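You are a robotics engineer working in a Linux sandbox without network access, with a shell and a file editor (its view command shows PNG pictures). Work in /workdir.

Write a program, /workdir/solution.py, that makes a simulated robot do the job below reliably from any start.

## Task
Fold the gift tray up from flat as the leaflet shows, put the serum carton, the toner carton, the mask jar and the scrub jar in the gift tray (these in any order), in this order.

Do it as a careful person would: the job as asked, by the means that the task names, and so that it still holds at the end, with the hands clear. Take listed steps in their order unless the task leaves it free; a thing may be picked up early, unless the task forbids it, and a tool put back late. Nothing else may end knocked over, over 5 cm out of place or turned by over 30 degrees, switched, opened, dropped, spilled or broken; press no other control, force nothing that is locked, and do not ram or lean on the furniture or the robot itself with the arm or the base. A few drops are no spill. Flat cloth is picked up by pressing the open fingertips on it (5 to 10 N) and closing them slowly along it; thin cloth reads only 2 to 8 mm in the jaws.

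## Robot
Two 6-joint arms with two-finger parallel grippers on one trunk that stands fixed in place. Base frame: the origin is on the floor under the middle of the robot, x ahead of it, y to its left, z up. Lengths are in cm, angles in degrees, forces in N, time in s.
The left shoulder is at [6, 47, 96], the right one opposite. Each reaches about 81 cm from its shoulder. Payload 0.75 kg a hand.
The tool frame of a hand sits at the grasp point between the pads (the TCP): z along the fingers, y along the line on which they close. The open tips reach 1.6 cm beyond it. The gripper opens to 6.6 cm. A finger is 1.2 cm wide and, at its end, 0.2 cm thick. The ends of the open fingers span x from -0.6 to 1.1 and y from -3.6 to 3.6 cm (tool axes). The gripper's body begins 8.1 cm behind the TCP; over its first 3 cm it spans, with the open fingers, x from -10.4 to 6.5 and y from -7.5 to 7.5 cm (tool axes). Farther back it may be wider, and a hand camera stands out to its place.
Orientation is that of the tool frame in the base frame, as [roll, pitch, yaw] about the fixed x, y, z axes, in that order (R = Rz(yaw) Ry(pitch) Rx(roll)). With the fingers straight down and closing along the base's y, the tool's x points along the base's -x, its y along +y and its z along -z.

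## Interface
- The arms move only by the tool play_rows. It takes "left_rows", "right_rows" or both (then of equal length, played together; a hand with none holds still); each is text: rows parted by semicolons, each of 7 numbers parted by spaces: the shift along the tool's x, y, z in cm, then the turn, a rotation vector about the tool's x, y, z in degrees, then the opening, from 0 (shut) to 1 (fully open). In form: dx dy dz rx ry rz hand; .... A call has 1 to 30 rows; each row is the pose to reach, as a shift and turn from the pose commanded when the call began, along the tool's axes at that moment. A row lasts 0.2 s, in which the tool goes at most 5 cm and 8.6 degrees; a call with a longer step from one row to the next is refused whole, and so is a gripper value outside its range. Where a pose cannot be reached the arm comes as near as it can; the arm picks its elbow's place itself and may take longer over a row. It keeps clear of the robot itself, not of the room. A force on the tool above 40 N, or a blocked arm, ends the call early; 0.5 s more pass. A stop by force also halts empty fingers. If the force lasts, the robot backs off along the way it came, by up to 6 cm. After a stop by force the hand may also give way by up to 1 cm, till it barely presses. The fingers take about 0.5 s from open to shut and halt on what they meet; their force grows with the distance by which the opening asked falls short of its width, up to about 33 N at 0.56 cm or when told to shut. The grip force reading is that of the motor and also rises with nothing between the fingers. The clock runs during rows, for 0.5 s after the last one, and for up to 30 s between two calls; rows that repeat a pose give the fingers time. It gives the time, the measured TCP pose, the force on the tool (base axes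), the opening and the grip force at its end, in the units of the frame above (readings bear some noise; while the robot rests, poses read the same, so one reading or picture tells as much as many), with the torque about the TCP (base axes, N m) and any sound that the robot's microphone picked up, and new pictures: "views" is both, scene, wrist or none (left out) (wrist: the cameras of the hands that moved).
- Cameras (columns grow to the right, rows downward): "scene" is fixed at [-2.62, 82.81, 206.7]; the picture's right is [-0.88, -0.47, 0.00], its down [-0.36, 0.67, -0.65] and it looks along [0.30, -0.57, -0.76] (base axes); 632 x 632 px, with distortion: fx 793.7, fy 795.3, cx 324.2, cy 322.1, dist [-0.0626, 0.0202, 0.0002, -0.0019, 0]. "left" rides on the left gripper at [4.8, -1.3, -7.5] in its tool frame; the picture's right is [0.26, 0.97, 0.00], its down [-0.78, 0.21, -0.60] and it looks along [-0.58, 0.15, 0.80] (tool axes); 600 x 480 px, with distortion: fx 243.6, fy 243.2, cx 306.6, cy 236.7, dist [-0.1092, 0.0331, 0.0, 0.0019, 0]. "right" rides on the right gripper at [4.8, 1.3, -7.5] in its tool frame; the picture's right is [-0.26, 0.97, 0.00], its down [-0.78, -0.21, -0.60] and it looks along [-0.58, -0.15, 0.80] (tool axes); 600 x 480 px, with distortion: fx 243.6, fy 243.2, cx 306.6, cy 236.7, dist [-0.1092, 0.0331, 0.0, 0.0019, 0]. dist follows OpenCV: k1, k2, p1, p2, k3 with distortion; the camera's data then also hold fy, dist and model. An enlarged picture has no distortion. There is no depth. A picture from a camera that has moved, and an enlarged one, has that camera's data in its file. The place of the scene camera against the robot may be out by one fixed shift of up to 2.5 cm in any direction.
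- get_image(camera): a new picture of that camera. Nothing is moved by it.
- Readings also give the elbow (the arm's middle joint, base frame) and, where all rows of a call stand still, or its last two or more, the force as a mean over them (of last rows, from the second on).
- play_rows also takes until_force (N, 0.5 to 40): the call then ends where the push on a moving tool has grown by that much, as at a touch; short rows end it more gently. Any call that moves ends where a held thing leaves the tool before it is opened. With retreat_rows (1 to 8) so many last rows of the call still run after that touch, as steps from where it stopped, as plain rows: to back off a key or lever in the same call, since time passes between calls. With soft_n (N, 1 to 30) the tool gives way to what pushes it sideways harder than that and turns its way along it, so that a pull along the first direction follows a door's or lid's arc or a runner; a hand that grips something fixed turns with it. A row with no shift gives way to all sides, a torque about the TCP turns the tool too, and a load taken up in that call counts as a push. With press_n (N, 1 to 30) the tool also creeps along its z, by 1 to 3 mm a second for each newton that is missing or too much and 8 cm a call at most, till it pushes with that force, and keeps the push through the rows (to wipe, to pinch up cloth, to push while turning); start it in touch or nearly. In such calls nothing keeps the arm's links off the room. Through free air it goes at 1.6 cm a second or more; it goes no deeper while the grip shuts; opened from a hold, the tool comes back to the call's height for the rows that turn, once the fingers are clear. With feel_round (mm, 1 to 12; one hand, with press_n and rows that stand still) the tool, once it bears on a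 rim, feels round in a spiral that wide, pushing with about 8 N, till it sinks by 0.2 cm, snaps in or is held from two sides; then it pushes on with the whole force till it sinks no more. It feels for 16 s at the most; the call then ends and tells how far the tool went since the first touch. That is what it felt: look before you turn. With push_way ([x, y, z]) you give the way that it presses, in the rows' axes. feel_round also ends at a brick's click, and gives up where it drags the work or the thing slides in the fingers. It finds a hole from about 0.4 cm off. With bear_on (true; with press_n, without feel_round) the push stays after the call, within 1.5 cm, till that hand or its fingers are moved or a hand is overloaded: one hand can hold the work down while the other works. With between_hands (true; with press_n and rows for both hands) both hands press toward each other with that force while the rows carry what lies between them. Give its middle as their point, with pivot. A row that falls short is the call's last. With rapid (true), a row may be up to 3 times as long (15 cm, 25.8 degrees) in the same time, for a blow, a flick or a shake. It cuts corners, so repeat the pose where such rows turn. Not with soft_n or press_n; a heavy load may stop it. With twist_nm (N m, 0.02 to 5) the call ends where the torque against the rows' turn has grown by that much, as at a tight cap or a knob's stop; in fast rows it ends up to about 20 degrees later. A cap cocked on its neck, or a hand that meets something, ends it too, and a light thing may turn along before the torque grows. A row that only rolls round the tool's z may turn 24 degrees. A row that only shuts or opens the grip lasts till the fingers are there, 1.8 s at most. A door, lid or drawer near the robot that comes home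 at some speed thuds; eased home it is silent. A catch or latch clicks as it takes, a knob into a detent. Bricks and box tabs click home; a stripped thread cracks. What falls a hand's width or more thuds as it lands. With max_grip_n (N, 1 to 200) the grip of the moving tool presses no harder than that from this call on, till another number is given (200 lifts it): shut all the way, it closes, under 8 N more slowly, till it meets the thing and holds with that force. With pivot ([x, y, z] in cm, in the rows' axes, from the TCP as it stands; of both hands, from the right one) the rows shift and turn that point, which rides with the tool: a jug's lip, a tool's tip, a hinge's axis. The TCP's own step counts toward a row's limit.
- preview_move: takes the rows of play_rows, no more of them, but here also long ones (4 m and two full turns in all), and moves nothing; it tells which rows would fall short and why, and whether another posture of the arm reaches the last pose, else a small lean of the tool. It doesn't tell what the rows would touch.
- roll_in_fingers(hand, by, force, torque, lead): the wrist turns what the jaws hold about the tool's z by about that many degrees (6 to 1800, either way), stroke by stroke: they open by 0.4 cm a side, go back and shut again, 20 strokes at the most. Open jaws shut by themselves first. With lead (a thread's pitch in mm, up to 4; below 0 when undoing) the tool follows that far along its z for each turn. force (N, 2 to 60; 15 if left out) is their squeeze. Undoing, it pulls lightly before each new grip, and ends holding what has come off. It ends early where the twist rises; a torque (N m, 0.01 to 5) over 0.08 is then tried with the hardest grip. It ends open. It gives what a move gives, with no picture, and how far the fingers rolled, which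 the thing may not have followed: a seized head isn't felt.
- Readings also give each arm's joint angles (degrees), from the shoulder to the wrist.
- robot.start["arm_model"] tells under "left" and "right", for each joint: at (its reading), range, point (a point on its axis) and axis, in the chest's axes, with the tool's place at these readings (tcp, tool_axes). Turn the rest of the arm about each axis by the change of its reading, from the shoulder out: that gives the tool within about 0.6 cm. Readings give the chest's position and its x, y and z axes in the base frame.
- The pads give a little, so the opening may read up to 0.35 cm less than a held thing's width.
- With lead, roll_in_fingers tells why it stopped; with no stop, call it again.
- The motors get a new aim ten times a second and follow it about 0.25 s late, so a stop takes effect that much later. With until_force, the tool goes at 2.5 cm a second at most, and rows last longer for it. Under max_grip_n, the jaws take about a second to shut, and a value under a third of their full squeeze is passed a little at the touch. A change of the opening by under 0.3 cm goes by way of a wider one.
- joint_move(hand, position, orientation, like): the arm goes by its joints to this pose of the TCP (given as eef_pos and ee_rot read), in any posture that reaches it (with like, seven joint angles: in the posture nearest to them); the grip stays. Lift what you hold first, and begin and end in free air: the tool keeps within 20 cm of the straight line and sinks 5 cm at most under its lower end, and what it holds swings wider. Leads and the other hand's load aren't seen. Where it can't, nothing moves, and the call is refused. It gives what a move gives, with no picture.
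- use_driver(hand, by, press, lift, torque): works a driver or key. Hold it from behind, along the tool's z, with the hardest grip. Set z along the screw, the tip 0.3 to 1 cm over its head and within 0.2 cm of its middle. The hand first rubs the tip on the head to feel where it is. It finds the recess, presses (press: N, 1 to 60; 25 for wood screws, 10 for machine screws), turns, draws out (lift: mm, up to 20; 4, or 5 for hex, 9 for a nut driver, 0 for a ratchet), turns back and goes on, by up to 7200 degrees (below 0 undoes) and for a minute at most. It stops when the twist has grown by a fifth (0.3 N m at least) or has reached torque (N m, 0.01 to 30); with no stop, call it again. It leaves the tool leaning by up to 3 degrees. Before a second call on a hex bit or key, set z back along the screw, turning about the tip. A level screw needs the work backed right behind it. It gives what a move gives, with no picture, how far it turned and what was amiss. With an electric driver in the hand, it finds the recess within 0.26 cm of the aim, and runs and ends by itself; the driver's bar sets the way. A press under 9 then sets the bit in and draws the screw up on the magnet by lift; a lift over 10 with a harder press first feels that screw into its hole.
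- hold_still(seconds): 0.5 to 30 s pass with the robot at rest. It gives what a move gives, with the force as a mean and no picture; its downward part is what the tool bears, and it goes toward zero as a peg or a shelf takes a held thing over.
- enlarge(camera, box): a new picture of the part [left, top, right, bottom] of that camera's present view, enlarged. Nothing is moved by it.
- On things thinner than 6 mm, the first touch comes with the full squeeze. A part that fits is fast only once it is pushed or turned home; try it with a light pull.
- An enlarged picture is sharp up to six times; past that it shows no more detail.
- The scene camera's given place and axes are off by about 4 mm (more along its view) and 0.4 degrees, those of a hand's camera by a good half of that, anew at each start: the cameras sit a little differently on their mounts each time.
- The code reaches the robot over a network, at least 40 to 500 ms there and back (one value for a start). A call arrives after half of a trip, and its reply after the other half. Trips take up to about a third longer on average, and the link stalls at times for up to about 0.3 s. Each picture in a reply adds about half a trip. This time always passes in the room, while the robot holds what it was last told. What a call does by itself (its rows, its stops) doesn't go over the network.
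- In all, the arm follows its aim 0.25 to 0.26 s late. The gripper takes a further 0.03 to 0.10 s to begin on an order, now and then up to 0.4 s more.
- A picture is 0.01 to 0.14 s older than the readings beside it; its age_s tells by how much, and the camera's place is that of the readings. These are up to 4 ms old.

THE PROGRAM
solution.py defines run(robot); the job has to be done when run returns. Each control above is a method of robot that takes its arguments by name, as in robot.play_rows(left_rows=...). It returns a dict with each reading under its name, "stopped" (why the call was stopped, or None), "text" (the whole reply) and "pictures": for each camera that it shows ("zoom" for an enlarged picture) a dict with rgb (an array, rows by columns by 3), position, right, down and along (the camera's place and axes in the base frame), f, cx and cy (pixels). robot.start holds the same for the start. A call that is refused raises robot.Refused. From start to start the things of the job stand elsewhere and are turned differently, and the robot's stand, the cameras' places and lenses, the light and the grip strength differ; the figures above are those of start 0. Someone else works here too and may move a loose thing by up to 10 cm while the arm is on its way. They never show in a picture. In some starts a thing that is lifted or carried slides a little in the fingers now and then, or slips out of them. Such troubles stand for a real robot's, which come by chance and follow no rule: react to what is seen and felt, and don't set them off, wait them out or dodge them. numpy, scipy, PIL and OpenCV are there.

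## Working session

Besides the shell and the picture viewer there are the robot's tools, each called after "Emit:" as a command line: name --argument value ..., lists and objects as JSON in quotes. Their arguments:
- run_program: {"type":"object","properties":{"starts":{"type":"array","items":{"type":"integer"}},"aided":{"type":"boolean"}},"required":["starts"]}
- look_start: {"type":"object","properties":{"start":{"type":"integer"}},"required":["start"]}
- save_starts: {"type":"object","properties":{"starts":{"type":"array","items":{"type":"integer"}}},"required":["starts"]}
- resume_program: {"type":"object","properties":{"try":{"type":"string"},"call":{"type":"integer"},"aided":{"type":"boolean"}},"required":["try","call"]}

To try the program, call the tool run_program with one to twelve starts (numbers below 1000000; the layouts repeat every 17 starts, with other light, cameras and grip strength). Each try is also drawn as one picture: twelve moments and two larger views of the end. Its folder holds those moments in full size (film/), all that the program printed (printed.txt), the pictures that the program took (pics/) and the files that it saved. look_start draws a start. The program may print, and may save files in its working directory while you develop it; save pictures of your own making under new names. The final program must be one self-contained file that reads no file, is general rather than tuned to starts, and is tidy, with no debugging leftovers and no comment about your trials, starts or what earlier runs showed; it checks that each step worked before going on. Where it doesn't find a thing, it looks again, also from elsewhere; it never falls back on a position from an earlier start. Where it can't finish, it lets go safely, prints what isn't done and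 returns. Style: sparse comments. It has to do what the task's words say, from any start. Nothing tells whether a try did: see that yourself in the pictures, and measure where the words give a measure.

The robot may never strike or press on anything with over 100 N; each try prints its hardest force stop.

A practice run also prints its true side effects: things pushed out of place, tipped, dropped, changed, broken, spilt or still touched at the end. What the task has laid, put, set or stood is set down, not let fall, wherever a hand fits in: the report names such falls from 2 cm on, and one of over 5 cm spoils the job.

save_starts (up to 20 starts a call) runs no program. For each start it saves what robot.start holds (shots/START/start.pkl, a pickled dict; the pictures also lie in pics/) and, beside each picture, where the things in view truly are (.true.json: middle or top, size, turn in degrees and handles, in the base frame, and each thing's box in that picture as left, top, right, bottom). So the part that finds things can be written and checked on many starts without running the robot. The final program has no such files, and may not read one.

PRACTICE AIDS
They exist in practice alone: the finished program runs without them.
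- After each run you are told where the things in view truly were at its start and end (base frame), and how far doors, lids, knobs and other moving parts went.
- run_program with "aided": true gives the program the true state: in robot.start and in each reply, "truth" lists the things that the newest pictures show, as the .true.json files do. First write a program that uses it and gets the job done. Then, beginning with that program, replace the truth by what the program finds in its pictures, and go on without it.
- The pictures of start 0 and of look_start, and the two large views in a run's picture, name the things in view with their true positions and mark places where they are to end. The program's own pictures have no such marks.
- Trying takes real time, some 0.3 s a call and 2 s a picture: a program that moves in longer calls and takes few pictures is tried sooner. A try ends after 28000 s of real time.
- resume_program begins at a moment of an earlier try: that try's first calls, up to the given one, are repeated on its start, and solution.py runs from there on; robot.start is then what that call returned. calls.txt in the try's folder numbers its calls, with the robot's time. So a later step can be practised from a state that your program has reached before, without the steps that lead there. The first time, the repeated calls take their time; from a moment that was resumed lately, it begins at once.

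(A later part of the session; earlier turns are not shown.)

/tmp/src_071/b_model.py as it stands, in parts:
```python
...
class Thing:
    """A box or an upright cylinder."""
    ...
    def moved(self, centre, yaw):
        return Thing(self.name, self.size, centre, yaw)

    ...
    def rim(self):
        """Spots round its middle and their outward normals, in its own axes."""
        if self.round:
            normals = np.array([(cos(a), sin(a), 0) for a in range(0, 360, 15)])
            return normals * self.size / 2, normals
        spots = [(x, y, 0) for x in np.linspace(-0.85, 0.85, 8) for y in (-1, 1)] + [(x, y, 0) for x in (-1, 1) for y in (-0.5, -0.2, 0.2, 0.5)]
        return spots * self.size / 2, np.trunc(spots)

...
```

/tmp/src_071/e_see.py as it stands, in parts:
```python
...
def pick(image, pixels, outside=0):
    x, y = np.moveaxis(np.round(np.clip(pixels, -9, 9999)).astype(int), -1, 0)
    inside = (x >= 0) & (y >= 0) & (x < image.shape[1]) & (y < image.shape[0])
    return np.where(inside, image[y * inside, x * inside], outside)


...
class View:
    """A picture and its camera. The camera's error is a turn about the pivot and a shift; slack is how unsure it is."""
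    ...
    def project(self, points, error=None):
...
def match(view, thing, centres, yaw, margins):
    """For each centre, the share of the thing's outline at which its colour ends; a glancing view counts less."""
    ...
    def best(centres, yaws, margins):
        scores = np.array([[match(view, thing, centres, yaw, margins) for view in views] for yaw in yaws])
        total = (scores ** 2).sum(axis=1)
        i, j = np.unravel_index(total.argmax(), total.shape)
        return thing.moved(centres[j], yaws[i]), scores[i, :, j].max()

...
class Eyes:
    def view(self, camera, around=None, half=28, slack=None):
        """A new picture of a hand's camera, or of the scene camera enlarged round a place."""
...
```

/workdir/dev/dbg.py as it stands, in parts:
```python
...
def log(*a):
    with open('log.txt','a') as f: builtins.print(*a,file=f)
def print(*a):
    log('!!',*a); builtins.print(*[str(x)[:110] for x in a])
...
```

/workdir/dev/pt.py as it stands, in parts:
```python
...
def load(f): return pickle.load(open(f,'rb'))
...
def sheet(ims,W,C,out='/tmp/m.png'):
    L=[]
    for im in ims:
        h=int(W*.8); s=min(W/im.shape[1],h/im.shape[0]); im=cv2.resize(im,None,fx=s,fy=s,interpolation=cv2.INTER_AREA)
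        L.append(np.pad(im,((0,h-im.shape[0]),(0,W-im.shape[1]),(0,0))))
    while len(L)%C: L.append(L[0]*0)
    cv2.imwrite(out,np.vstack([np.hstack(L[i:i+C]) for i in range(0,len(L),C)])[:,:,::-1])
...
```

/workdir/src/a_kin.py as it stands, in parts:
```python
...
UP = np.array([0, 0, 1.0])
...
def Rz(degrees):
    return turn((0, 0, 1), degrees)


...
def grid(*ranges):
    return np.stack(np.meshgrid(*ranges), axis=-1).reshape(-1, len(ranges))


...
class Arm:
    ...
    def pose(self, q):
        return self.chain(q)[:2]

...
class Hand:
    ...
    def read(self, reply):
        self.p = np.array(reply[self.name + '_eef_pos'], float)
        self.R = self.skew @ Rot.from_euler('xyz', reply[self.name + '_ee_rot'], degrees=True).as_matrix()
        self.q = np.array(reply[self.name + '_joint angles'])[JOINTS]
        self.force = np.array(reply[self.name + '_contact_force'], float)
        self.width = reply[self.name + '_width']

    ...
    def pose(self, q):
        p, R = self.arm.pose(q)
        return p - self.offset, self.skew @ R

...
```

```bash
cd /workdir; python3 - <<'E'
import re,glob,numpy as np
from collections import defaultdict
D=defaultdict(list)
for f in sorted(glob.glob('runs/06[4-6]_*/log.txt')+glob.glob('runs/071_*/log.txt')):
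    L=open(f).read().split('\n')
    for i,l in enumerate(L):
        m=re.match(r'SPOT v(\d*) (\w+ \w+) n=(\d+) \[(.*?)\] (-?\d+) s=([\d.]+) \(\[(.*?)\]',l)
        if m:
            p=np.array(m[4].split(),float); t=np.array(m[7].split(','),float)
            w=''
            if m[3]=='1':
                ws=[re.search(r' w([\d.]+) ',x)[1] for x in L[i+1:i+3] if 'transfer' in x]
                w=ws[-1] if ws else ''
            D[m[2],m[3]=='1'].append((f[5:-8].replace('_start','/'),float(m[6]),(p-t).round(1),w))
for k in sorted(D):
    print(k)
    if k[1]: print('  '+'; '.join(f'{r[4:]} {s} {e[0]},{e[1]} w{w}' for r,s,e,w in D[k]))
    else: print('  '+'; '.join(f'{r[4:]} {s} {np.hypot(*e[:2]):.1f}' for r,s,e,w in D[k]))
E
```

```text
('mask jar', False)
  104 0.99 0.4; 104 0.88 0.4; 112 0.97 0.2; 112 0.82 0.1; 103 0.97 0.3; 103 0.94 0.2; 105 0.98 0.2; 105 0.96 0.4; 109 0.99 0.4; 109 0.95 0.2; 116 0.88 0.9; 116 0.7 0.7; 116 0.86 0.9; 102 0.98 0.6; 106 0.95 0.9; 106 0.8 0.6; 107 0.93 0.1; 107 0.85 0.4; 108 0.97 0.2; 108 0.22 0.4; 108 0.55 68.0; 110 0.98 0.8; 110 0.5 0.4; 110 0.92 0.6; 111 0.57 63.4; 111 0.33 60.9; 111 0.46 1.0; 111 0.82 0.6
('mask jar', True)
  104 0.93 -0.2,0.5 w4.69; 112 0.99 0.3,0.1 w4.29; 103 0.96 -0.1,0.4 w4.42; 105 0.98 -0.7,-0.3 w4.24; 109 1.0 0.2,-0.1 w4.25; 116 0.99 0.4,-0.5 w4.29; 116 0.99 0.5,-0.6 w4.29; 106 0.96 -0.4,0.1 w4.16; 107 0.92 -0.4,0.2 w4.25; 108 0.88 -0.6,-0.3 w4.20; 110 0.99 -0.3,-0.6 w4.28; 110 1.0 -0.3,-0.5 w4.27; 111 0.42 34.5,-54.7 w0.01; 111 0.97 0.0,-0.3 w4.24
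('scrub jar', False)
  104 1.0 0.5; 104 0.96 0.6; 112 0.66 1.3; 112 0.56 0.0; 112 0.72 0.2; 112 0.98 0.2; 103 0.39 0.6; 103 0.86 0.2; 103 0.24 2.1; 103 0.92 0.5; 103 0.97 0.3; 105 0.82 0.4; 105 0.13 1.0; 105 0.96 0.2; 105 0.93 0.2; 109 0.94 0.3; 109 0.95 0.1; 116 0.97 0.8; 116 0.77 0.5; 116 0.89 0.6; 102 0.85 0.1; 102 0.46 0.3; 106 0.9 1.0; 106 0.88 0.7; 106 0.68 1.0; 106 0.89 0.5; 107 0.96 0.1; 107 0.95 0.2; 108 0.91 0.4; 110 0.89 0.6; 110 0.54 0.5; 110 0.97 0.6; 111 0.92 0.4; 111 0.95 0.6
('scrub jar', True)
  104 1.0 0.0,0.0 w4.29; 112 0.92 -0.4,0.5 w6.56; 112 0.94 -0.3,0.2 w4.31; 112 0.94 0.1,0.5 w4.26; 103 0.97 -0.2,-0.1 w4.24; 103 0.94 0.0,-0.2 w4.25; 105 0.98 -0.3,-0.1 w4.26; 105 0.96 -0.4,0.0 w4.26; 109 0.84 -0.2,0.0 w4.30; 116 0.93 -0.5,-0.2 w4.22; 116 0.95 -0.3,-0.2 w4.27; 102 0.9 -0.3,-0.1 w4.26; 106 0.78 -1.3,-0.3 w3.88; 106 0.75 -1.3,-0.4 w4.07; 106 0.82 -1.2,-0.1 w4.12; 107 0.93 -0.5,-0.1 w4.19; 110 0.93 -0.4,-0.3 w4.25; 110 0.93 -0.4,-0.1 w4.29; 111 0.93 -0.1,-0.1 w4.30
('serum carton', False)
  104 0.72 0.1; 104 0.72 0.6; 112 0.41 0.6; 112 0.66 0.2; 103 0.81 0.2; 103 0.71 0.4; 105 0.65 0.2; 105 0.7 0.2; 109 0.81 0.2; 109 0.74 0.1; 116 0.81 0.6; 116 0.77 0.9; 102 0.45 0.5; 102 0.13 0.4; 102 0.68 0.6; 106 0.84 0.8; 106 0.71 0.7; 107 0.78 0.3; 107 0.7 0.3; 108 0.76 0.2; 108 0.3 0.5; 108 0.77 0.1; 110 0.78 0.6; 110 0.63 0.2; 111 0.8 0.4; 111 0.69 0.7
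('serum carton', True)
  104 0.81 -0.1,0.4 w3.53; 112 0.82 0.4,0.1 w3.55; 103 0.78 0.1,0.2 w3.42; 105 0.88 0.0,-0.3 w3.79; 109 0.82 0.1,-0.1 w3.55; 116 0.78 0.5,-0.2 w3.47; 102 0.74 0.0,-0.6 w3.55; 106 0.82 -0.4,-0.3 w3.44; 107 0.75 -0.2,0.4 w3.47; 108 0.63 -0.1,-0.9 w3.39; 110 0.8 -0.2,-0.3 w3.51; 111 0.73 -0.5,-0.5 w3.42
('toner carton', False)
  104 0.79 0.8; 104 0.75 0.7; 112 0.86 0.3; 112 0.53 0.4; 112 0.77 0.4; 103 0.8 0.1; 103 0.78 0.2; 105 0.75 0.1; 105 0.21 0.3; 105 0.51 0.2; 105 0.8 0.3; 109 0.89 0.2; 109 0.83 0.1; 116 0.74 0.6; 116 0.78 0.5; 102 0.78 0.6; 106 0.7 0.4; 106 0.81 0.4; 107 0.77 0.2; 107 0.71 0.4; 107 0.77 0.3; 108 0.83 0.9; 110 0.67 0.5; 110 0.78 0.2; 111 0.53 1.0; 111 0.82 0.8; 111 0.76 0.5
('toner carton', True)
  104 0.85 0.0,0.1 w3.45; 112 0.64 0.2,0.4 w3.51; 112 0.63 -0.3,1.1 w; 112 0.64 0.3,0.7 w; 112 0.69 0.0,0.1 w3.42; 103 0.66 -0.2,0.1 w3.41; 105 0.68 0.0,0.4 w3.43; 105 0.71 -0.6,0.0 w3.45; 109 0.87 -0.1,-0.1 w3.49; 116 0.71 -0.4,0.2 w3.47; 106 0.54 0.7,1.7 w3.49; 107 0.59 -0.2,0.4 w3.42; 107 0.76 0.2,-0.3 w3.42; 110 0.86 -0.3,-0.1 w3.44; 111 0.84 -0.2,-0.5 w3.45; 111 0.59 -0.2,0.3 w3.44
```

```bash
cd /workdir; cat /tmp/c2.py | head -40; cat dev/pt.py | head -60; grep -n 'SPOT v[0-9]' runs/071_start106/log.txt runs/071_start108/log.txt runs/071_start111/log.txt | cut -c1-150
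```

```text
exec(open('/workdir/dev/pt.py').read())
def vload(f):
    d=load(f); V=[]
    for args,err in d['views']:
        p={**args[0],'rgb':cv2.imdecode(args[0]['rgb'],1)}
        V.append(View(p,*args[1:]))
    return d,V
import cProfile,pstats
pr=cProfile.Profile()
for f in sorted(glob.glob('/workdir/runs/065_start104/v*.pkl')):
    t0=time.time(); d,V=vload(f); t1=time.time()
    if 'was' in d:
        pr.enable(); t,w=follow_tray(V,Tray.of(d['was']),d['outcomes'],d['held']); pr.disable(); print(f[-8:],f'{t1-t0:.1f} {time.time()-t1:.1f}',end=' | ')
pstats.Stats(pr).sort_stats('cumtime').print_stats(12)
# perception test helpers
import pickle,glob,sys,time
exec(''.join(open(f'/workdir/src/{n}.py').read() for n in ('a_kin','b_model','e_see')))
np.set_printoptions(precision=1, suppress=True, linewidth=220)
KEYS={'front wall':('wall',-1),'back wall':('wall',1)}
for s,n in SIDES.items():
    KEYS.update({n+' front ear':('ear',s,-1),n+' back ear':('ear',s,1),n+' outer wall':('outer',s),n+' wall top':('top',s),n+' inner wall':('inner',s)})
def true_tray(tr):
    T=tr['gift tray']; t=Tray([*T['centre'][:2],74.8],T['yaw']+90)
    for n,k in KEYS.items(): t.angle[k]=tr.get('gift tray '+n,{}).get('now',0)
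    return t
def load(f): return pickle.load(open(f,'rb'))
def draw(view,rgb,tray=None,cls=False):
    im=(255*(rgb/255)**0.7).astype(np.uint8)
    if cls:
        im=im//2; im[view.card]+=np.uint8([120,0,0]); im[view.clear]+=np.uint8([0,0,120])
        for p in border(view.card,view.clear)[0]: im[int(p[1]),int(p[0])]=255
    if tray is not None:
        px=view.project(tray.place(RIM_PANELS,RIM_SPOTS))
        for r in RIM_RINGS: cv2.polylines(im,[np.round(np.clip(px[r],-3000,3000)).astype(np.int32)],True,(0,255,0),1)
    return im
def sheet(ims,W,C,out='/tmp/m.png'):
    L=[]
    for im in ims:
        h=int(W*.8); s=min(W/im.shape[1],h/im.shape[0]); im=cv2.resize(im,None,fx=s,fy=s,interpolation=cv2.INTER_AREA)
        L.append(np.pad(im,((0,h-im.shape[0]),(0,W-im.shape[1]),(0,0))))
    while len(L)%C: L.append(L[0]*0)
    cv2.imwrite(out,np.vstack([np.hstack(L[i:i+C]) for i in range(0,len(L),C)])[:,:,::-1])
RUNS=sorted(f[:-8] for f in glob.glob('/workdir/runs/0[56][369]*/g00.pkl'))
NAMES=('serum carton','toner carton','mask jar','scrub jar')
def calibrate(r):
    d=load(r+'/g00.pkl'); B={k:board_colour(p['rgb']) for k,p in d['pics'].items()}
    V=views_of(d,B,{k:np.zeros(6) for k in B})
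    fit_tray(V,true_tray(d['truth']),np.r_[.01,.01,.01,.01,[.1]*12],25)
    return B,{k:v.error for k,v in zip(d['pics'],V)}
def views_of(d,B,E,slack=((0.4,1.5),(3,0.6))):
    return [View(p,B[k],d['hands'][k][0] if k!='scene' else p['position'],E[k],slack[k!='scene']) for k,p in d['pics'].items()]
def true_thing(tr,n):
    t=tr[n]; return Thing(n,t['size'],np.array(t['centre']),t['yaw'])
runs/071_start106/log.txt:12:SPOT v2 scrub jar n=1 [56.4 -4.1 77.1] 0 s=0.78 ([57.7, -3.8, 76.8], -161.0)
runs/071_start106/log.txt:24:SPOT v4 scrub jar n=1 [56.3 -3.5 77.1] 0 s=0.75 ([57.6, -3.1, 76.8], -165.0)
runs/071_start106/log.txt:327:SPOT v26 scrub jar n=1 [ 53.1 -19.1  77.1] 0 s=0.82 ([54.3, -19.0, 76.8], -163.0)
runs/071_start106/log.txt:340:SPOT v28 mask jar n=1 [55.6 26.9 77.1] 0 s=0.96 ([56.0, 26.8, 76.8], 121.0)
runs/071_start106/log.txt:353:SPOT v30 toner carton n=1 [ 32.9 -26.   76.7] 70 s=0.54 ([32.2, -27.7, 76.5], -112.0)
runs/071_start106/log.txt:366:SPOT v32 serum carton n=1 [28.7 41.4 76.5] 83 s=0.82 ([29.1, 41.7, 76.5], 84.0)
runs/071_start108/log.txt:4:SPOT v2 board n=7 [47.6 -2.7 74.6] 2 s=0.49 
runs/071_start108/log.txt:12:SPOT v3 serum carton n=1 [55.8 24.3 76.7] 85 s=0.63 ([55.9, 25.2, 76.5], -95.0)
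runs/071_start108/log.txt:21:SPOT v5 serum carton n=3 [53.1 29.4 76.6] 92 s=0.30 ([53.2, 29.9, 76.5], -88.0)
runs/071_start108/log.txt:26:SPOT v6 mask jar n=1 [43.2 23.8 77. ] 0 s=0.88 ([43.8, 24.1, 76.8], -99.0)
runs/071_start108/log.txt:35:SPOT v8 mask jar n=3 [42.9 30.5 77. ] 0 s=0.22 ([43.3, 30.3, 76.8], -97.0)
runs/071_start111/log.txt:4:SPOT v2 board n=7 [ 42.2 -10.8  74.1] 4 s=0.36 
runs/071_start111/log.txt:12:SPOT v3 toner carton n=1 [ 57.1 -13.6  76.2] 78 s=0.84 ([57.3, -13.1, 76.5], 77.0)
runs/071_start111/log.txt:220:SPOT v21 mask jar n=1 [ 62.3 -42.9  76.1] 0 s=0.42 ([27.8, 11.8, 76.8], 101.0)
runs/071_start111/log.txt:228:SPOT v23 mask jar n=3 [ 61.9 -38.6  76.1] 0 s=0.33 ([27.8, 11.8, 76.8], 101.0)
runs/071_start111/log.txt:229:SPOT v24 mask jar n=7 [27.4 10.9 76.5] 0 s=0.46 ([27.8, 11.8, 76.8], 101.0)
runs/071_start111/log.txt:237:SPOT v26 mask jar n=1 [27.8 11.5 76.5] 0 s=0.97 ([27.8, 11.8, 76.8], 101.0)
runs/071_start111/log.txt:250:SPOT v28 scrub jar n=1 [ 27.9 -43.4  76.3] 0 s=0.93 ([28.0, -43.3, 76.8], -46.0)
runs/071_start111/log.txt:263:SPOT v30 serum carton n=1 [49.1 23.3 76. ] 83 s=0.73 ([49.6, 23.8, 76.5], 82.0)
runs/071_start111/log.txt:276:SPOT v32 toner carton n=1 [ 51.  -42.7  76.1] 94 s=0.59 ([51.2, -43.0, 76.5], 93.0)
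```

```bash
cd /workdir; cat >> dev/pt.py <<'E'
def vload(f):
    d=load(f); V=[]
    for args,err in d['views']:
        p={**args[0],'rgb':cv2.imdecode(args[0]['rgb'],1)}
        v=View(p,*args[1:]); v.error=np.array(err); v.rgb=p['rgb']; V.append(v)
    return d,V
def show_thing(v,th,im=None,col=(0,255,0)):
    im=(255*(v.rgb/255)**0.7).astype(np.uint8) if im is None else im
    for s in (-1,1):
        pts=th.centre+(th.rim()[0] if th.round else np.array([(-1,-1,0),(1,-1,0),(1,1,0),(-1,1,0)])*th.size/2)@Rz(th.yaw).T+s*UP*th.size[2]/2
        cv2.polylines(im,[np.round(np.clip(v.project(pts),-3000,3000)).astype(np.int32)],True,col,1)
    return im
E
cat > /tmp/a.py <<'E'
exec(open('/workdir/dev/pt.py').read())
ims=[]
for f in ('071_start106/v002','071_start106/v026','071_start106/v030','071_start111/v021','071_start111/v032','071_start111/v028'):
    d,V=vload('/workdir/runs/'+f+'.pkl')
    ims.append(show_thing(V[0],Thing(d['name'],d['size'],*d['found'])))
sheet(ims,600,3)
E
python3 /tmp/a.py
```

```text
(no output)
```

View /tmp/m.png

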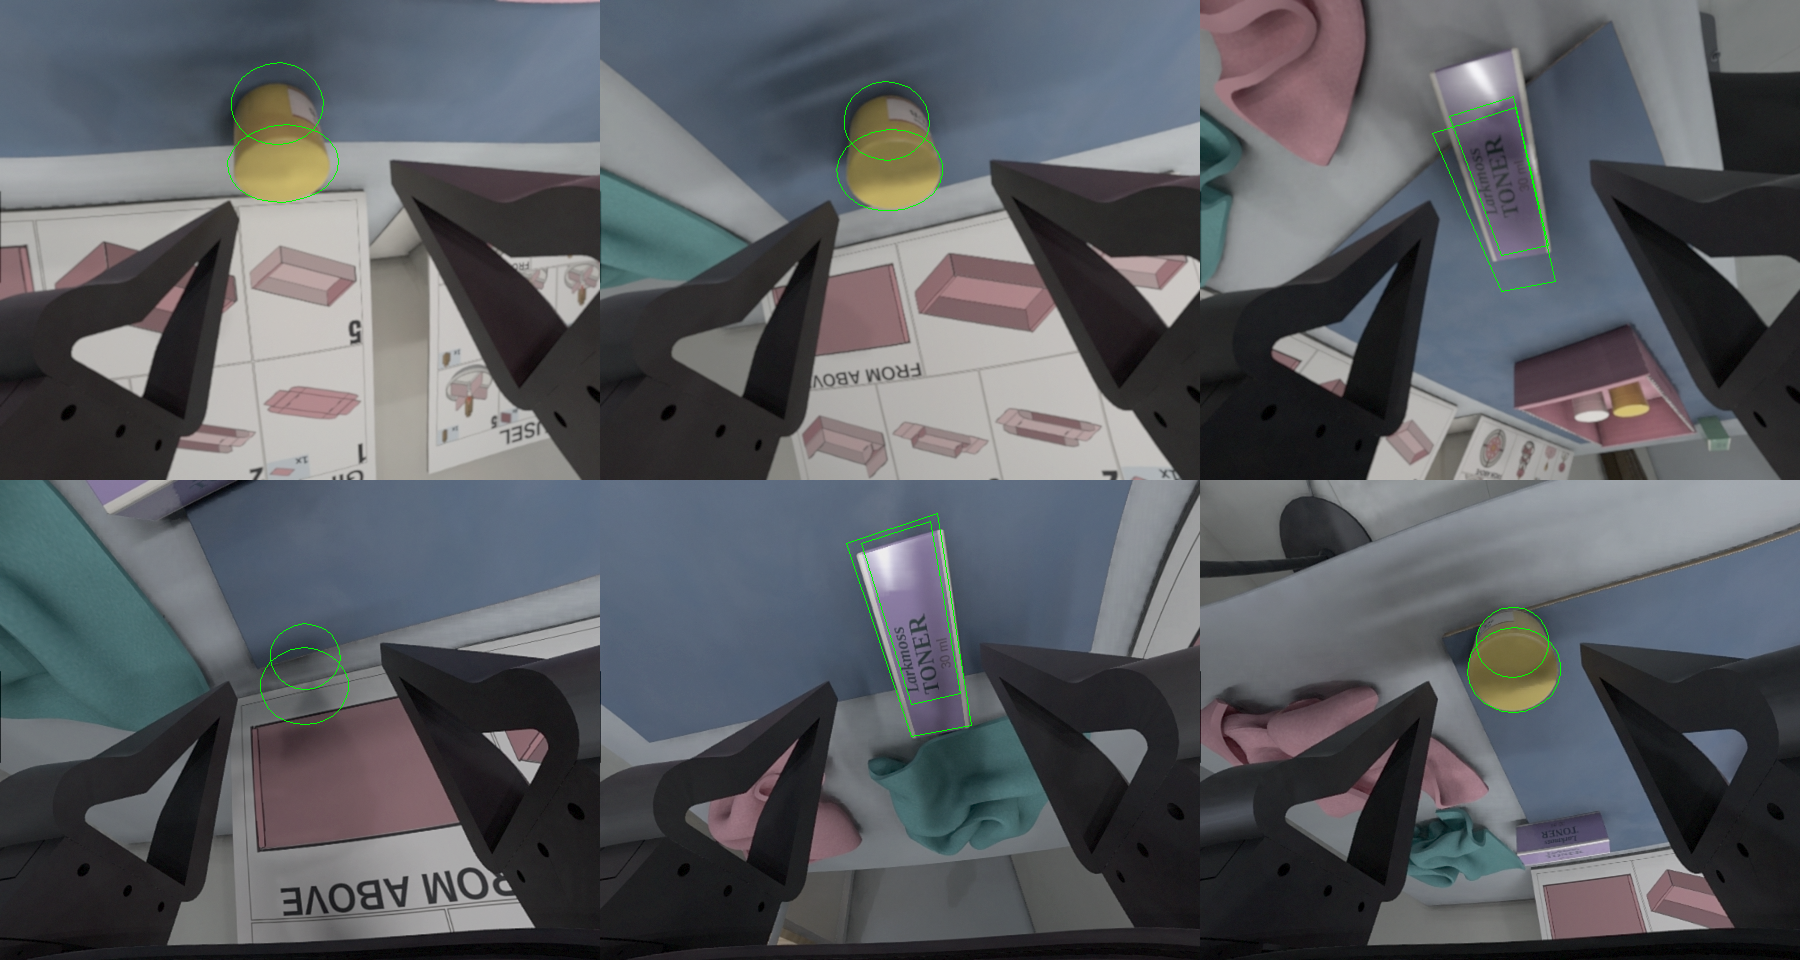

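```bash
cd /workdir; grep CAL runs/071_start106/log.txt | cut -c1-160; cat > /tmp/a.py <<'E'
exec(open('/workdir/dev/pt.py').read())
import re
for f in sorted(glob.glob('/workdir/runs/06[4-6]_*/log.txt')+glob.glob('/workdir/runs/071_*/log.txt')):
    L=open(f).read().split('\n')
    for i,l in enumerate(L):
        m=re.match(r'SPOT v(\d+) (\w+ \w+) n=1 \[(.*?)\] (-?\d+) s=([\d.]+) \(\[(.*?)\]',l)
        if not m or 'jar' not in m[2]: continue
        d,V=vload(f[:-7]+f'v{int(m[1]):03d}.pkl'); v=V[0]; t=np.array(m[6].split(','),float)
        th=Thing(d['name'],d['size'],*d['found']); sight=th.centre-v.pose()[0]; sight/=-sight[2]
        out=[]
        for dz in np.arange(-2,2.1,0.25):
            c=th.centre-sight*dz+grid(np.arange(-4,5)*0.1,np.arange(-4,5)*0.1,[0])
            s=match(v,th,c,th.yaw,[0.1,0.2,0.35]); out.append((s.max(),dz,c[s.argmax()]))
        s,dz,c=max(out,key=lambda o:o[0])
        ws=[re.search(r' w([\d.]+) ',x)[1] for x in L[i+1:i+3] if 'transfer' in x]
        print(f[14:-8],m[2][:5],f'dz={dz:.2f} s={s:.2f} s0={out[8][0]:.2f}',th.centre-t,c-t,ws[-1:],v.error[5].round(1),sight)
E
python3 /tmp/a.py
```

```text
CAL True [38.8  5.9 75.2  2. ] [ 0.2 -0.1  0.1 -0.1 -0.1  0.6] [ 1.2 -2.1 -1.8 -0.  -0.1 -0.5] [-0.7 -0.6 -4.1  0.   0.1 -0.2]  T39.2,6.1,2
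CAL True [38.7  6.2 75.1  1.9] [ 0.2 -0.1  0.1 -0.1 -0.1  0.6] [ 1.7 -2.  -2.3  0.  -0.2 -0.4] [-0.6 -0.7 -4.1 -0.   0.3 -0.4]  T39.2,6.1,2
065_start104 scrub dz=-0.50 s=0.96 s0=0.94 [-0.  -0.   0.3] [ 0.4 -0.1 -0.2] ['4.29'] 0.6 [ 0.5 -0.1 -1. ]
065_start104 mask  dz=0.25 s=0.80 s0=0.77 [-0.2  0.5  0.3] [-0.3  0.5  0.6] ['4.69'] 0.4 [ 0.4  0.1 -1. ]
065_start112 scrub dz=-0.25 s=0.87 s0=0.80 [-0.4  0.5  0.3] [-0.1  0.5  0.1] ['6.56'] -0.0 [ 0.8  0.3 -1. ]
065_start112 scrub dz=-0.50 s=0.90 s0=0.79 [-0.3  0.2  0.3] [ 0.1  0.5 -0.2] ['4.31'] -0.0 [ 0.7  0.4 -1. ]
065_start112 scrub dz=0.25 s=0.91 s0=0.88 [0.1 0.5 0.3] [-0.1  0.3  0.6] ['4.26'] 0.6 [ 0.5 -0.1 -1. ]
065_start112 mask  dz=-0.25 s=0.96 s0=0.94 [0.3 0.1 0.3] [0.4 0.1 0.1] ['4.29'] 0.1 [ 0.4  0.1 -1. ]
066_start103 scrub dz=-0.75 s=0.97 s0=0.85 [-0.2 -0.1 -0.1] [ 0.3 -0.3 -0.8] ['4.24'] -0.6 [ 0.4 -0.1 -1. ]
066_start103 scrub dz=-0.75 s=0.90 s0=0.78 [-0.  -0.2 -0.1] [ 0.3 -0.2 -0.9] ['4.25'] -0.6 [ 0.5 -0.1 -1. ]
066_start103 mask  dz=-0.50 s=0.87 s0=0.84 [-0.1  0.4 -0.4] [ 0.2  0.5 -0.9] ['4.42'] -0.1 [ 0.4  0.1 -1. ]
066_start105 scrub dz=-0.75 s=0.92 s0=0.80 [-0.3 -0.1 -0.1] [ 0.  -0.2 -0.9] ['4.26'] -0.2 [ 0.4 -0.1 -1. ]
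066_start105 mask  dz=-0.75 s=1.00 s0=0.84 [-0.7 -0.3 -0.1] [-0.3 -0.2 -0.8] ['4.24'] -0.4 [ 0.5  0.1 -1. ]
066_start105 scrub dz=-1.25 s=0.97 s0=0.74 [-0.4 -0.  -0.1] [ 0.2 -0.2 -1.3] ['4.26'] -0.3 [ 0.4 -0.1 -1. ]
066_start109 mask  dz=-0.25 s=1.00 s0=0.98 [ 0.2 -0.1 -0.4] [ 0.3 -0.2 -0.6] ['4.25'] -0.3 [ 0.4  0.1 -1. ]
066_start109 scrub dz=-0.75 s=0.83 s0=0.71 [-0.2 -0.  -0.1] [ 0.1  0.2 -0.8] ['4.30'] -0.4 [ 0.4 -0.1 -1. ]
066_start116 scrub dz=-0.25 s=0.87 s0=0.86 [-0.5 -0.2 -0.4] [-0.2 -0.1 -0.6] ['4.22'] -0.4 [ 0.4 -0.1 -1. ]
066_start116 mask  dz=-0.50 s=1.00 s0=0.84 [ 0.4 -0.5 -0.4] [ 0.7 -0.5 -0.9] ['4.29'] -0.3 [ 0.4  0.1 -1. ]
066_start116 mask  dz=-0.25 s=0.99 s0=0.95 [ 0.5 -0.6 -0.4] [ 0.7 -0.6 -0.6] ['4.29'] -0.3 [ 0.6  0.1 -1. ]
066_start116 scrub dz=-0.25 s=0.96 s0=0.93 [-0.3 -0.2 -0.4] [-0.3 -0.2 -0.6] ['4.27'] -0.3 [ 0.4 -0.1 -1. ]
071_start102 scrub dz=-1.00 s=0.86 s0=0.74 [-0.3 -0.1 -0.1] [ 0.3 -0.1 -1.1] ['4.26'] -0.5 [ 0.4 -0.1 -1. ]
071_start106 scrub dz=-1.00 s=0.90 s0=0.60 [-1.3 -0.3  0.3] [-0.1 -0.2 -0.7] ['3.88'] -0.4 [ 0.9  0.1 -1. ]
071_start106 scrub dz=-1.00 s=0.88 s0=0.57 [-1.3 -0.4  0.3] [-0.1 -0.3 -0.7] ['4.07'] -0.4 [ 0.8  0.1 -1. ]
071_start106 scrub dz=-1.00 s=0.80 s0=0.65 [-1.2 -0.1  0.3] [-0.3 -0.2 -0.7] ['4.12'] -0.4 [ 0.7 -0.2 -1. ]
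071_start106 mask  dz=-0.50 s=0.98 s0=0.85 [-0.4  0.1  0.3] [-0.2  0.3 -0.2] ['4.16'] -0.4 [ 0.4  0.1 -1. ]
071_start107 mask  dz=-0.75 s=1.00 s0=0.72 [-0.4  0.2  0.1] [ 0.1  0.3 -0.7] ['4.25'] -0.3 [ 0.5  0.1 -1. ]
071_start107 scrub dz=-1.00 s=0.85 s0=0.73 [-0.5 -0.1  0.1] [-0.1 -0.2 -0.9] ['4.19'] -0.4 [ 0.4 -0.1 -1. ]
071_start108 mask  dz=-1.00 s=0.98 s0=0.62 [-0.6 -0.3  0.2] [-0.1 -0.3 -0.8] ['4.20'] -0.3 [ 0.4  0.1 -1. ]
071_start110 mask  dz=-0.50 s=1.00 s0=0.90 [-0.3 -0.6 -0.1] [-0.1 -0.7 -0.6] ['4.28'] -0.1 [ 0.4  0.  -1. ]
071_start110 scrub dz=-0.75 s=0.93 s0=0.73 [-0.4 -0.3 -0.1] [ 0.3 -0.1 -0.8] ['4.25'] -0.5 [ 0.9  0.2 -1. ]
071_start110 scrub dz=-0.75 s=0.89 s0=0.74 [-0.4 -0.1 -0.1] [ 0.6 -0.1 -0.8] ['4.29'] -0.5 [ 0.8 -0.1 -1. ]
071_start110 mask  dz=-0.50 s=1.00 s0=0.96 [-0.3 -0.5 -0.1] [-0.  -0.4 -0.6] ['4.27'] -0.1 [ 0.3  0.1 -1. ]
071_start111 mask  dz=-1.00 s=0.25 s0=0.23 [ 34.5 -54.7  -0.7] [ 34.7 -54.8  -1.7] ['0.01'] -0.3 [ 0.5 -0.1 -1. ]
071_start111 mask  dz=-0.75 s=0.99 s0=0.85 [-0.  -0.3 -0.3] [ 0.4 -0.  -1.1] ['4.24'] -0.3 [ 0.4  0.4 -1. ]
071_start111 scrub dz=-0.75 s=0.91 s0=0.82 [-0.1 -0.1 -0.5] [ 0.2 -0.1 -1.3] ['4.30'] -0.3 [ 0.4 -0.1 -1. ]
```

```bash
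cd /workdir; cat > /tmp/a.py <<'E'
exec(open('/workdir/dev/pt.py').read())
import re
def edges(view):
    im=np.log(cv2.GaussianBlur(view.rgb.astype(np.float32),(0,0),1)+8)
    g=np.hypot(cv2.Sobel(im,-1,1,0),cv2.Sobel(im,-1,0,1)).max(axis=2)
    return cv2.GaussianBlur(np.clip(g/0.35,0,1),(0,0),1.5)
def refine(v,th,W):
    E=edges(v); best=(-1,)
    for step,n,swing,margins,dzs in ((0.2,11,3,[0.3,0.7],[0]),(0.1,3,1.5,[0.15,0.3,0.6],np.arange(-3,4)*0.3)):
        sight=th.centre-v.pose()[0]; sight/=-sight[2]; best=(-1,)
        o=np.arange(-n,n+1)*step
        for dz in dzs:
            c=th.centre-sight*dz+grid(o,o,[0])
            for yaw in [0] if th.round else th.yaw+swing*np.arange(-1,2):
                s=match(v,th,c,yaw,margins)
                e=pick(E,v.project(c[:,None]+th.rim()[0]@Rz(yaw).T+UP*th.size[2]/2)).mean(axis=1)
                t=s+W*e-0.04*dz**2; i=t.argmax()
                if t[i]>best[0]: best=(t[i],c[i],yaw,s[i],e[i],dz)
        th=th.moved(best[1],best[2])
    return th,best
ims=[]; ER=[]
for f in sorted(glob.glob('/workdir/runs/06[4-6]_*/log.txt')+glob.glob('/workdir/runs/071_*/log.txt')):
    L=open(f).read().split('\n')
    for i,l in enumerate(L):
        m=re.match(r'SPOT v(\d+) (\w+ \w+) n=1 \[(.*?)\] (-?\d+) s=([\d.]+) \(\[(.*?)\]',l)
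        if not m: continue
        d,V=vload(f[:-7]+f'v{int(m[1]):03d}.pkl'); v=V[0]; t=np.array(m[6].split(','),float)
        th=Thing(d['name'],(4.3,4.3,4) if 'jar' in d['name'] else d['size'],*d['found'])
        n,b=refine(v,th,0.6)
        if np.linalg.norm(th.centre-t)<5: ER.append([np.linalg.norm((x.centre-t)[:2]) for x in (th,n)])
        print(f[14:-8],m[2][:5],f'dz={b[5]:.1f} s={b[3]:.2f} e={b[4]:.2f}',th.centre-t,n.centre-t)
        if np.linalg.norm(n.centre-th.centre)>0.8: ims.append(show_thing(v,n)[20:340,100:500])
print(np.sqrt(np.mean(np.square(ER),axis=0))*10,np.max(ER,axis=0))
sheet(ims,300,5)
E
python3 /tmp/a.py
```

```text
065_start104 scrub dz=0.3 s=0.99 e=0.88 [-0.  -0.   0.3] [-0.1  0.   0.6]
065_start104 mask  dz=0.9 s=0.90 e=0.55 [-0.2  0.5  0.3] [-0.7  0.3  1.2]
065_start104 toner dz=-0.3 s=0.77 e=0.90 [-0.   0.1  0.5] [0.1 0.  0.2]
065_start104 serum dz=-0.9 s=0.78 e=0.75 [-0.1  0.4  0.7] [ 0.8  0.  -0.2]
065_start112 toner dz=-0.6 s=0.63 e=0.93 [0.2 0.4 0.3] [ 0.1  0.1 -0.3]
065_start112 scrub dz=0.0 s=0.90 e=0.89 [-0.4  0.5  0.3] [-0.4  0.5  0.3]
065_start112 scrub dz=0.0 s=0.92 e=0.90 [-0.3  0.2  0.3] [-0.3  0.3  0.3]
065_start112 scrub dz=0.9 s=0.93 e=0.89 [0.1 0.5 0.3] [-0.6  0.4  1.2]
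065_start112 mask  dz=0.3 s=0.97 e=0.83 [0.3 0.1 0.3] [0.1 0.1 0.6]
065_start112 toner dz=-0.9 s=0.75 e=0.79 [-0.3  1.1  0.4] [-0.2  1.6 -0.5]
065_start112 toner dz=0.0 s=0.66 e=0.76 [0.3 0.7 0.4] [0.2 0.6 0.4]
065_start112 toner dz=-0.9 s=0.78 e=0.80 [-0.   0.1  0.4] [-0.2 -0.6 -0.5]
065_start112 serum dz=0.3 s=0.76 e=0.75 [ 0.4  0.1 -0. ] [ 0.2 -0.1  0.3]
066_start103 scrub dz=0.0 s=0.98 e=0.95 [-0.2 -0.1 -0.1] [ 0.  -0.1 -0.1]
066_start103 scrub dz=0.0 s=0.93 e=0.91 [-0.  -0.2 -0.1] [-0.1 -0.2 -0.1]
066_start103 mask  dz=0.3 s=0.93 e=0.59 [-0.1  0.4 -0.4] [-0.2  0.3 -0.1]
066_start103 toner dz=-0.9 s=0.72 e=0.84 [-0.2  0.1 -0.2] [-0.1 -0.6 -1.1]
066_start103 serum dz=-0.3 s=0.78 e=0.83 [ 0.1  0.2 -0.2] [ 0.3  0.2 -0.5]
066_start105 toner dz=-0.6 s=0.66 e=0.89 [-0.   0.4 -0.1] [-0.  -0.1 -0.7]
066_start105 scrub dz=-0.3 s=0.95 e=0.96 [-0.3 -0.1 -0.1] [-0.1 -0.1 -0.4]
066_start105 mask  dz=0.0 s=1.00 e=0.81 [-0.7 -0.3 -0.1] [-0.7 -0.3 -0.1]
066_start105 scrub dz=-0.3 s=0.98 e=0.95 [-0.4 -0.  -0.1] [-0.1 -0.1 -0.4]
066_start105 serum dz=0.0 s=0.78 e=0.94 [-0.  -0.3 -0.1] [-0.3 -0.2 -0.1]
066_start105 toner dz=-0.6 s=0.73 e=0.95 [-0.6 -0.  -0.1] [-0.1 -0.1 -0.7]
066_start109 mask  dz=0.3 s=1.00 e=0.77 [ 0.2 -0.1 -0.4] [-0.  -0.2 -0.1]
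066_start109 scrub dz=0.0 s=0.80 e=0.96 [-0.2 -0.  -0.1] [-0.2  0.3 -0.1]
066_start109 serum dz=-0.3 s=0.78 e=0.87 [ 0.1 -0.1 -0.4] [ 0.3 -0.1 -0.7]
066_start109 toner dz=-0.3 s=0.86 e=0.80 [-0.1 -0.1 -0.5] [ 0.  -0.1 -0.8]
066_start116 scrub dz=0.3 s=0.92 e=0.94 [-0.5 -0.2 -0.4] [-0.5 -0.3 -0.1]
066_start116 mask  dz=0.3 s=0.97 e=0.80 [ 0.4 -0.5 -0.4] [ 0.3 -0.6 -0.1]
066_start116 mask  dz=0.3 s=1.00 e=0.74 [ 0.5 -0.6 -0.4] [ 0.4 -0.6 -0.1]
066_start116 scrub dz=0.3 s=0.94 e=0.94 [-0.3 -0.2 -0.4] [-0.4 -0.1 -0.1]
066_start116 serum dz=-0.9 s=0.81 e=0.82 [ 0.5 -0.2 -0.5] [ 0.9  0.5 -1.4]
066_start116 toner dz=-0.9 s=0.71 e=0.83 [-0.4  0.2 -0.3] [-0.  -0.6 -1.2]
071_start102 serum dz=0.0 s=0.71 e=0.92 [ 0.  -0.6 -0.1] [ 0.  -0.7 -0.1]
071_start102 scrub dz=0.0 s=0.87 e=0.97 [-0.3 -0.1 -0.1] [-0.3 -0.1 -0.1]
071_start106 scrub dz=-0.6 s=0.94 e=0.96 [-1.3 -0.3  0.3] [-0.4 -0.3 -0.3]
071_start106 scrub dz=-0.6 s=0.92 e=0.91 [-1.3 -0.4  0.3] [-0.5 -0.3 -0.3]
071_start106 scrub dz=-0.3 s=0.86 e=0.83 [-1.2 -0.1  0.3] [-0.9 -0.1  0. ]
071_start106 mask  dz=0.0 s=0.95 e=0.73 [-0.4  0.1  0.3] [-0.5  0.1  0.3]
071_start106 toner dz=-0.9 s=0.52 e=0.91 [0.7 1.7 0.2] [-0.2  0.1 -0.7]
071_start106 serum dz=-0.6 s=0.82 e=0.81 [-0.4 -0.3  0. ] [-0.3  0.2 -0.6]
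071_start107 toner dz=-0.3 s=0.57 e=0.90 [-0.2  0.4  0.1] [ 0.   0.2 -0.2]
071_start107 mask  dz=0.0 s=0.96 e=0.78 [-0.4  0.2  0.1] [-0.4  0.2  0.1]
071_start107 scrub dz=0.0 s=0.87 e=0.91 [-0.5 -0.1  0.1] [-0.5 -0.2  0.1]
071_start107 serum dz=0.0 s=0.81 e=0.80 [-0.2  0.4 -0.3] [-0.2  0.2 -0.3]
071_start107 toner dz=-0.3 s=0.75 e=0.83 [ 0.2 -0.3  0.1] [ 0.4 -0.2 -0.2]
071_start108 serum dz=-0.6 s=0.62 e=0.82 [-0.1 -0.9  0.2] [-0.  -0.7 -0.4]
071_start108 mask  dz=0.0 s=0.90 e=0.90 [-0.6 -0.3  0.2] [-0.6 -0.3  0.2]
071_start110 mask  dz=0.0 s=1.00 e=0.95 [-0.3 -0.6 -0.1] [-0.3 -0.6 -0.1]
071_start110 scrub dz=-0.3 s=0.98 e=0.89 [-0.4 -0.3 -0.1] [-0.1 -0.1 -0.4]
071_start110 scrub dz=-0.3 s=0.91 e=0.90 [-0.4 -0.1 -0.1] [-0.1 -0.  -0.4]
071_start110 mask  dz=0.0 s=1.00 e=0.92 [-0.3 -0.5 -0.1] [-0.2 -0.4 -0.1]
071_start110 toner dz=-0.3 s=0.77 e=0.93 [-0.3 -0.1 -0.2] [ 0.   0.1 -0.5]
071_start110 serum dz=-0.3 s=0.75 e=0.72 [-0.2 -0.3 -0.4] [-0.1 -0.2 -0.7]
071_start111 toner dz=-0.3 s=0.86 e=0.83 [-0.2 -0.5 -0.3] [-0.1  0.  -0.6]
071_start111 mask  dz=-0.6 s=0.38 e=0.64 [ 34.5 -54.7  -0.7] [ 34.9 -53.2  -1.3]
071_start111 mask  dz=0.0 s=0.99 e=0.90 [-0.  -0.3 -0.3] [ 0.1 -0.3 -0.3]
071_start111 scrub dz=0.0 s=0.93 e=0.92 [-0.1 -0.1 -0.5] [-0.1 -0.1 -0.5]
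071_start111 serum dz=-0.6 s=0.76 e=0.83 [-0.5 -0.5 -0.5] [-0.   0.  -1.1]
071_start111 toner dz=-0.9 s=0.66 e=0.83 [-0.2  0.3 -0.4] [-0.2 -0.5 -1.3]
[6.  5.1] [1.8 1.6]
```

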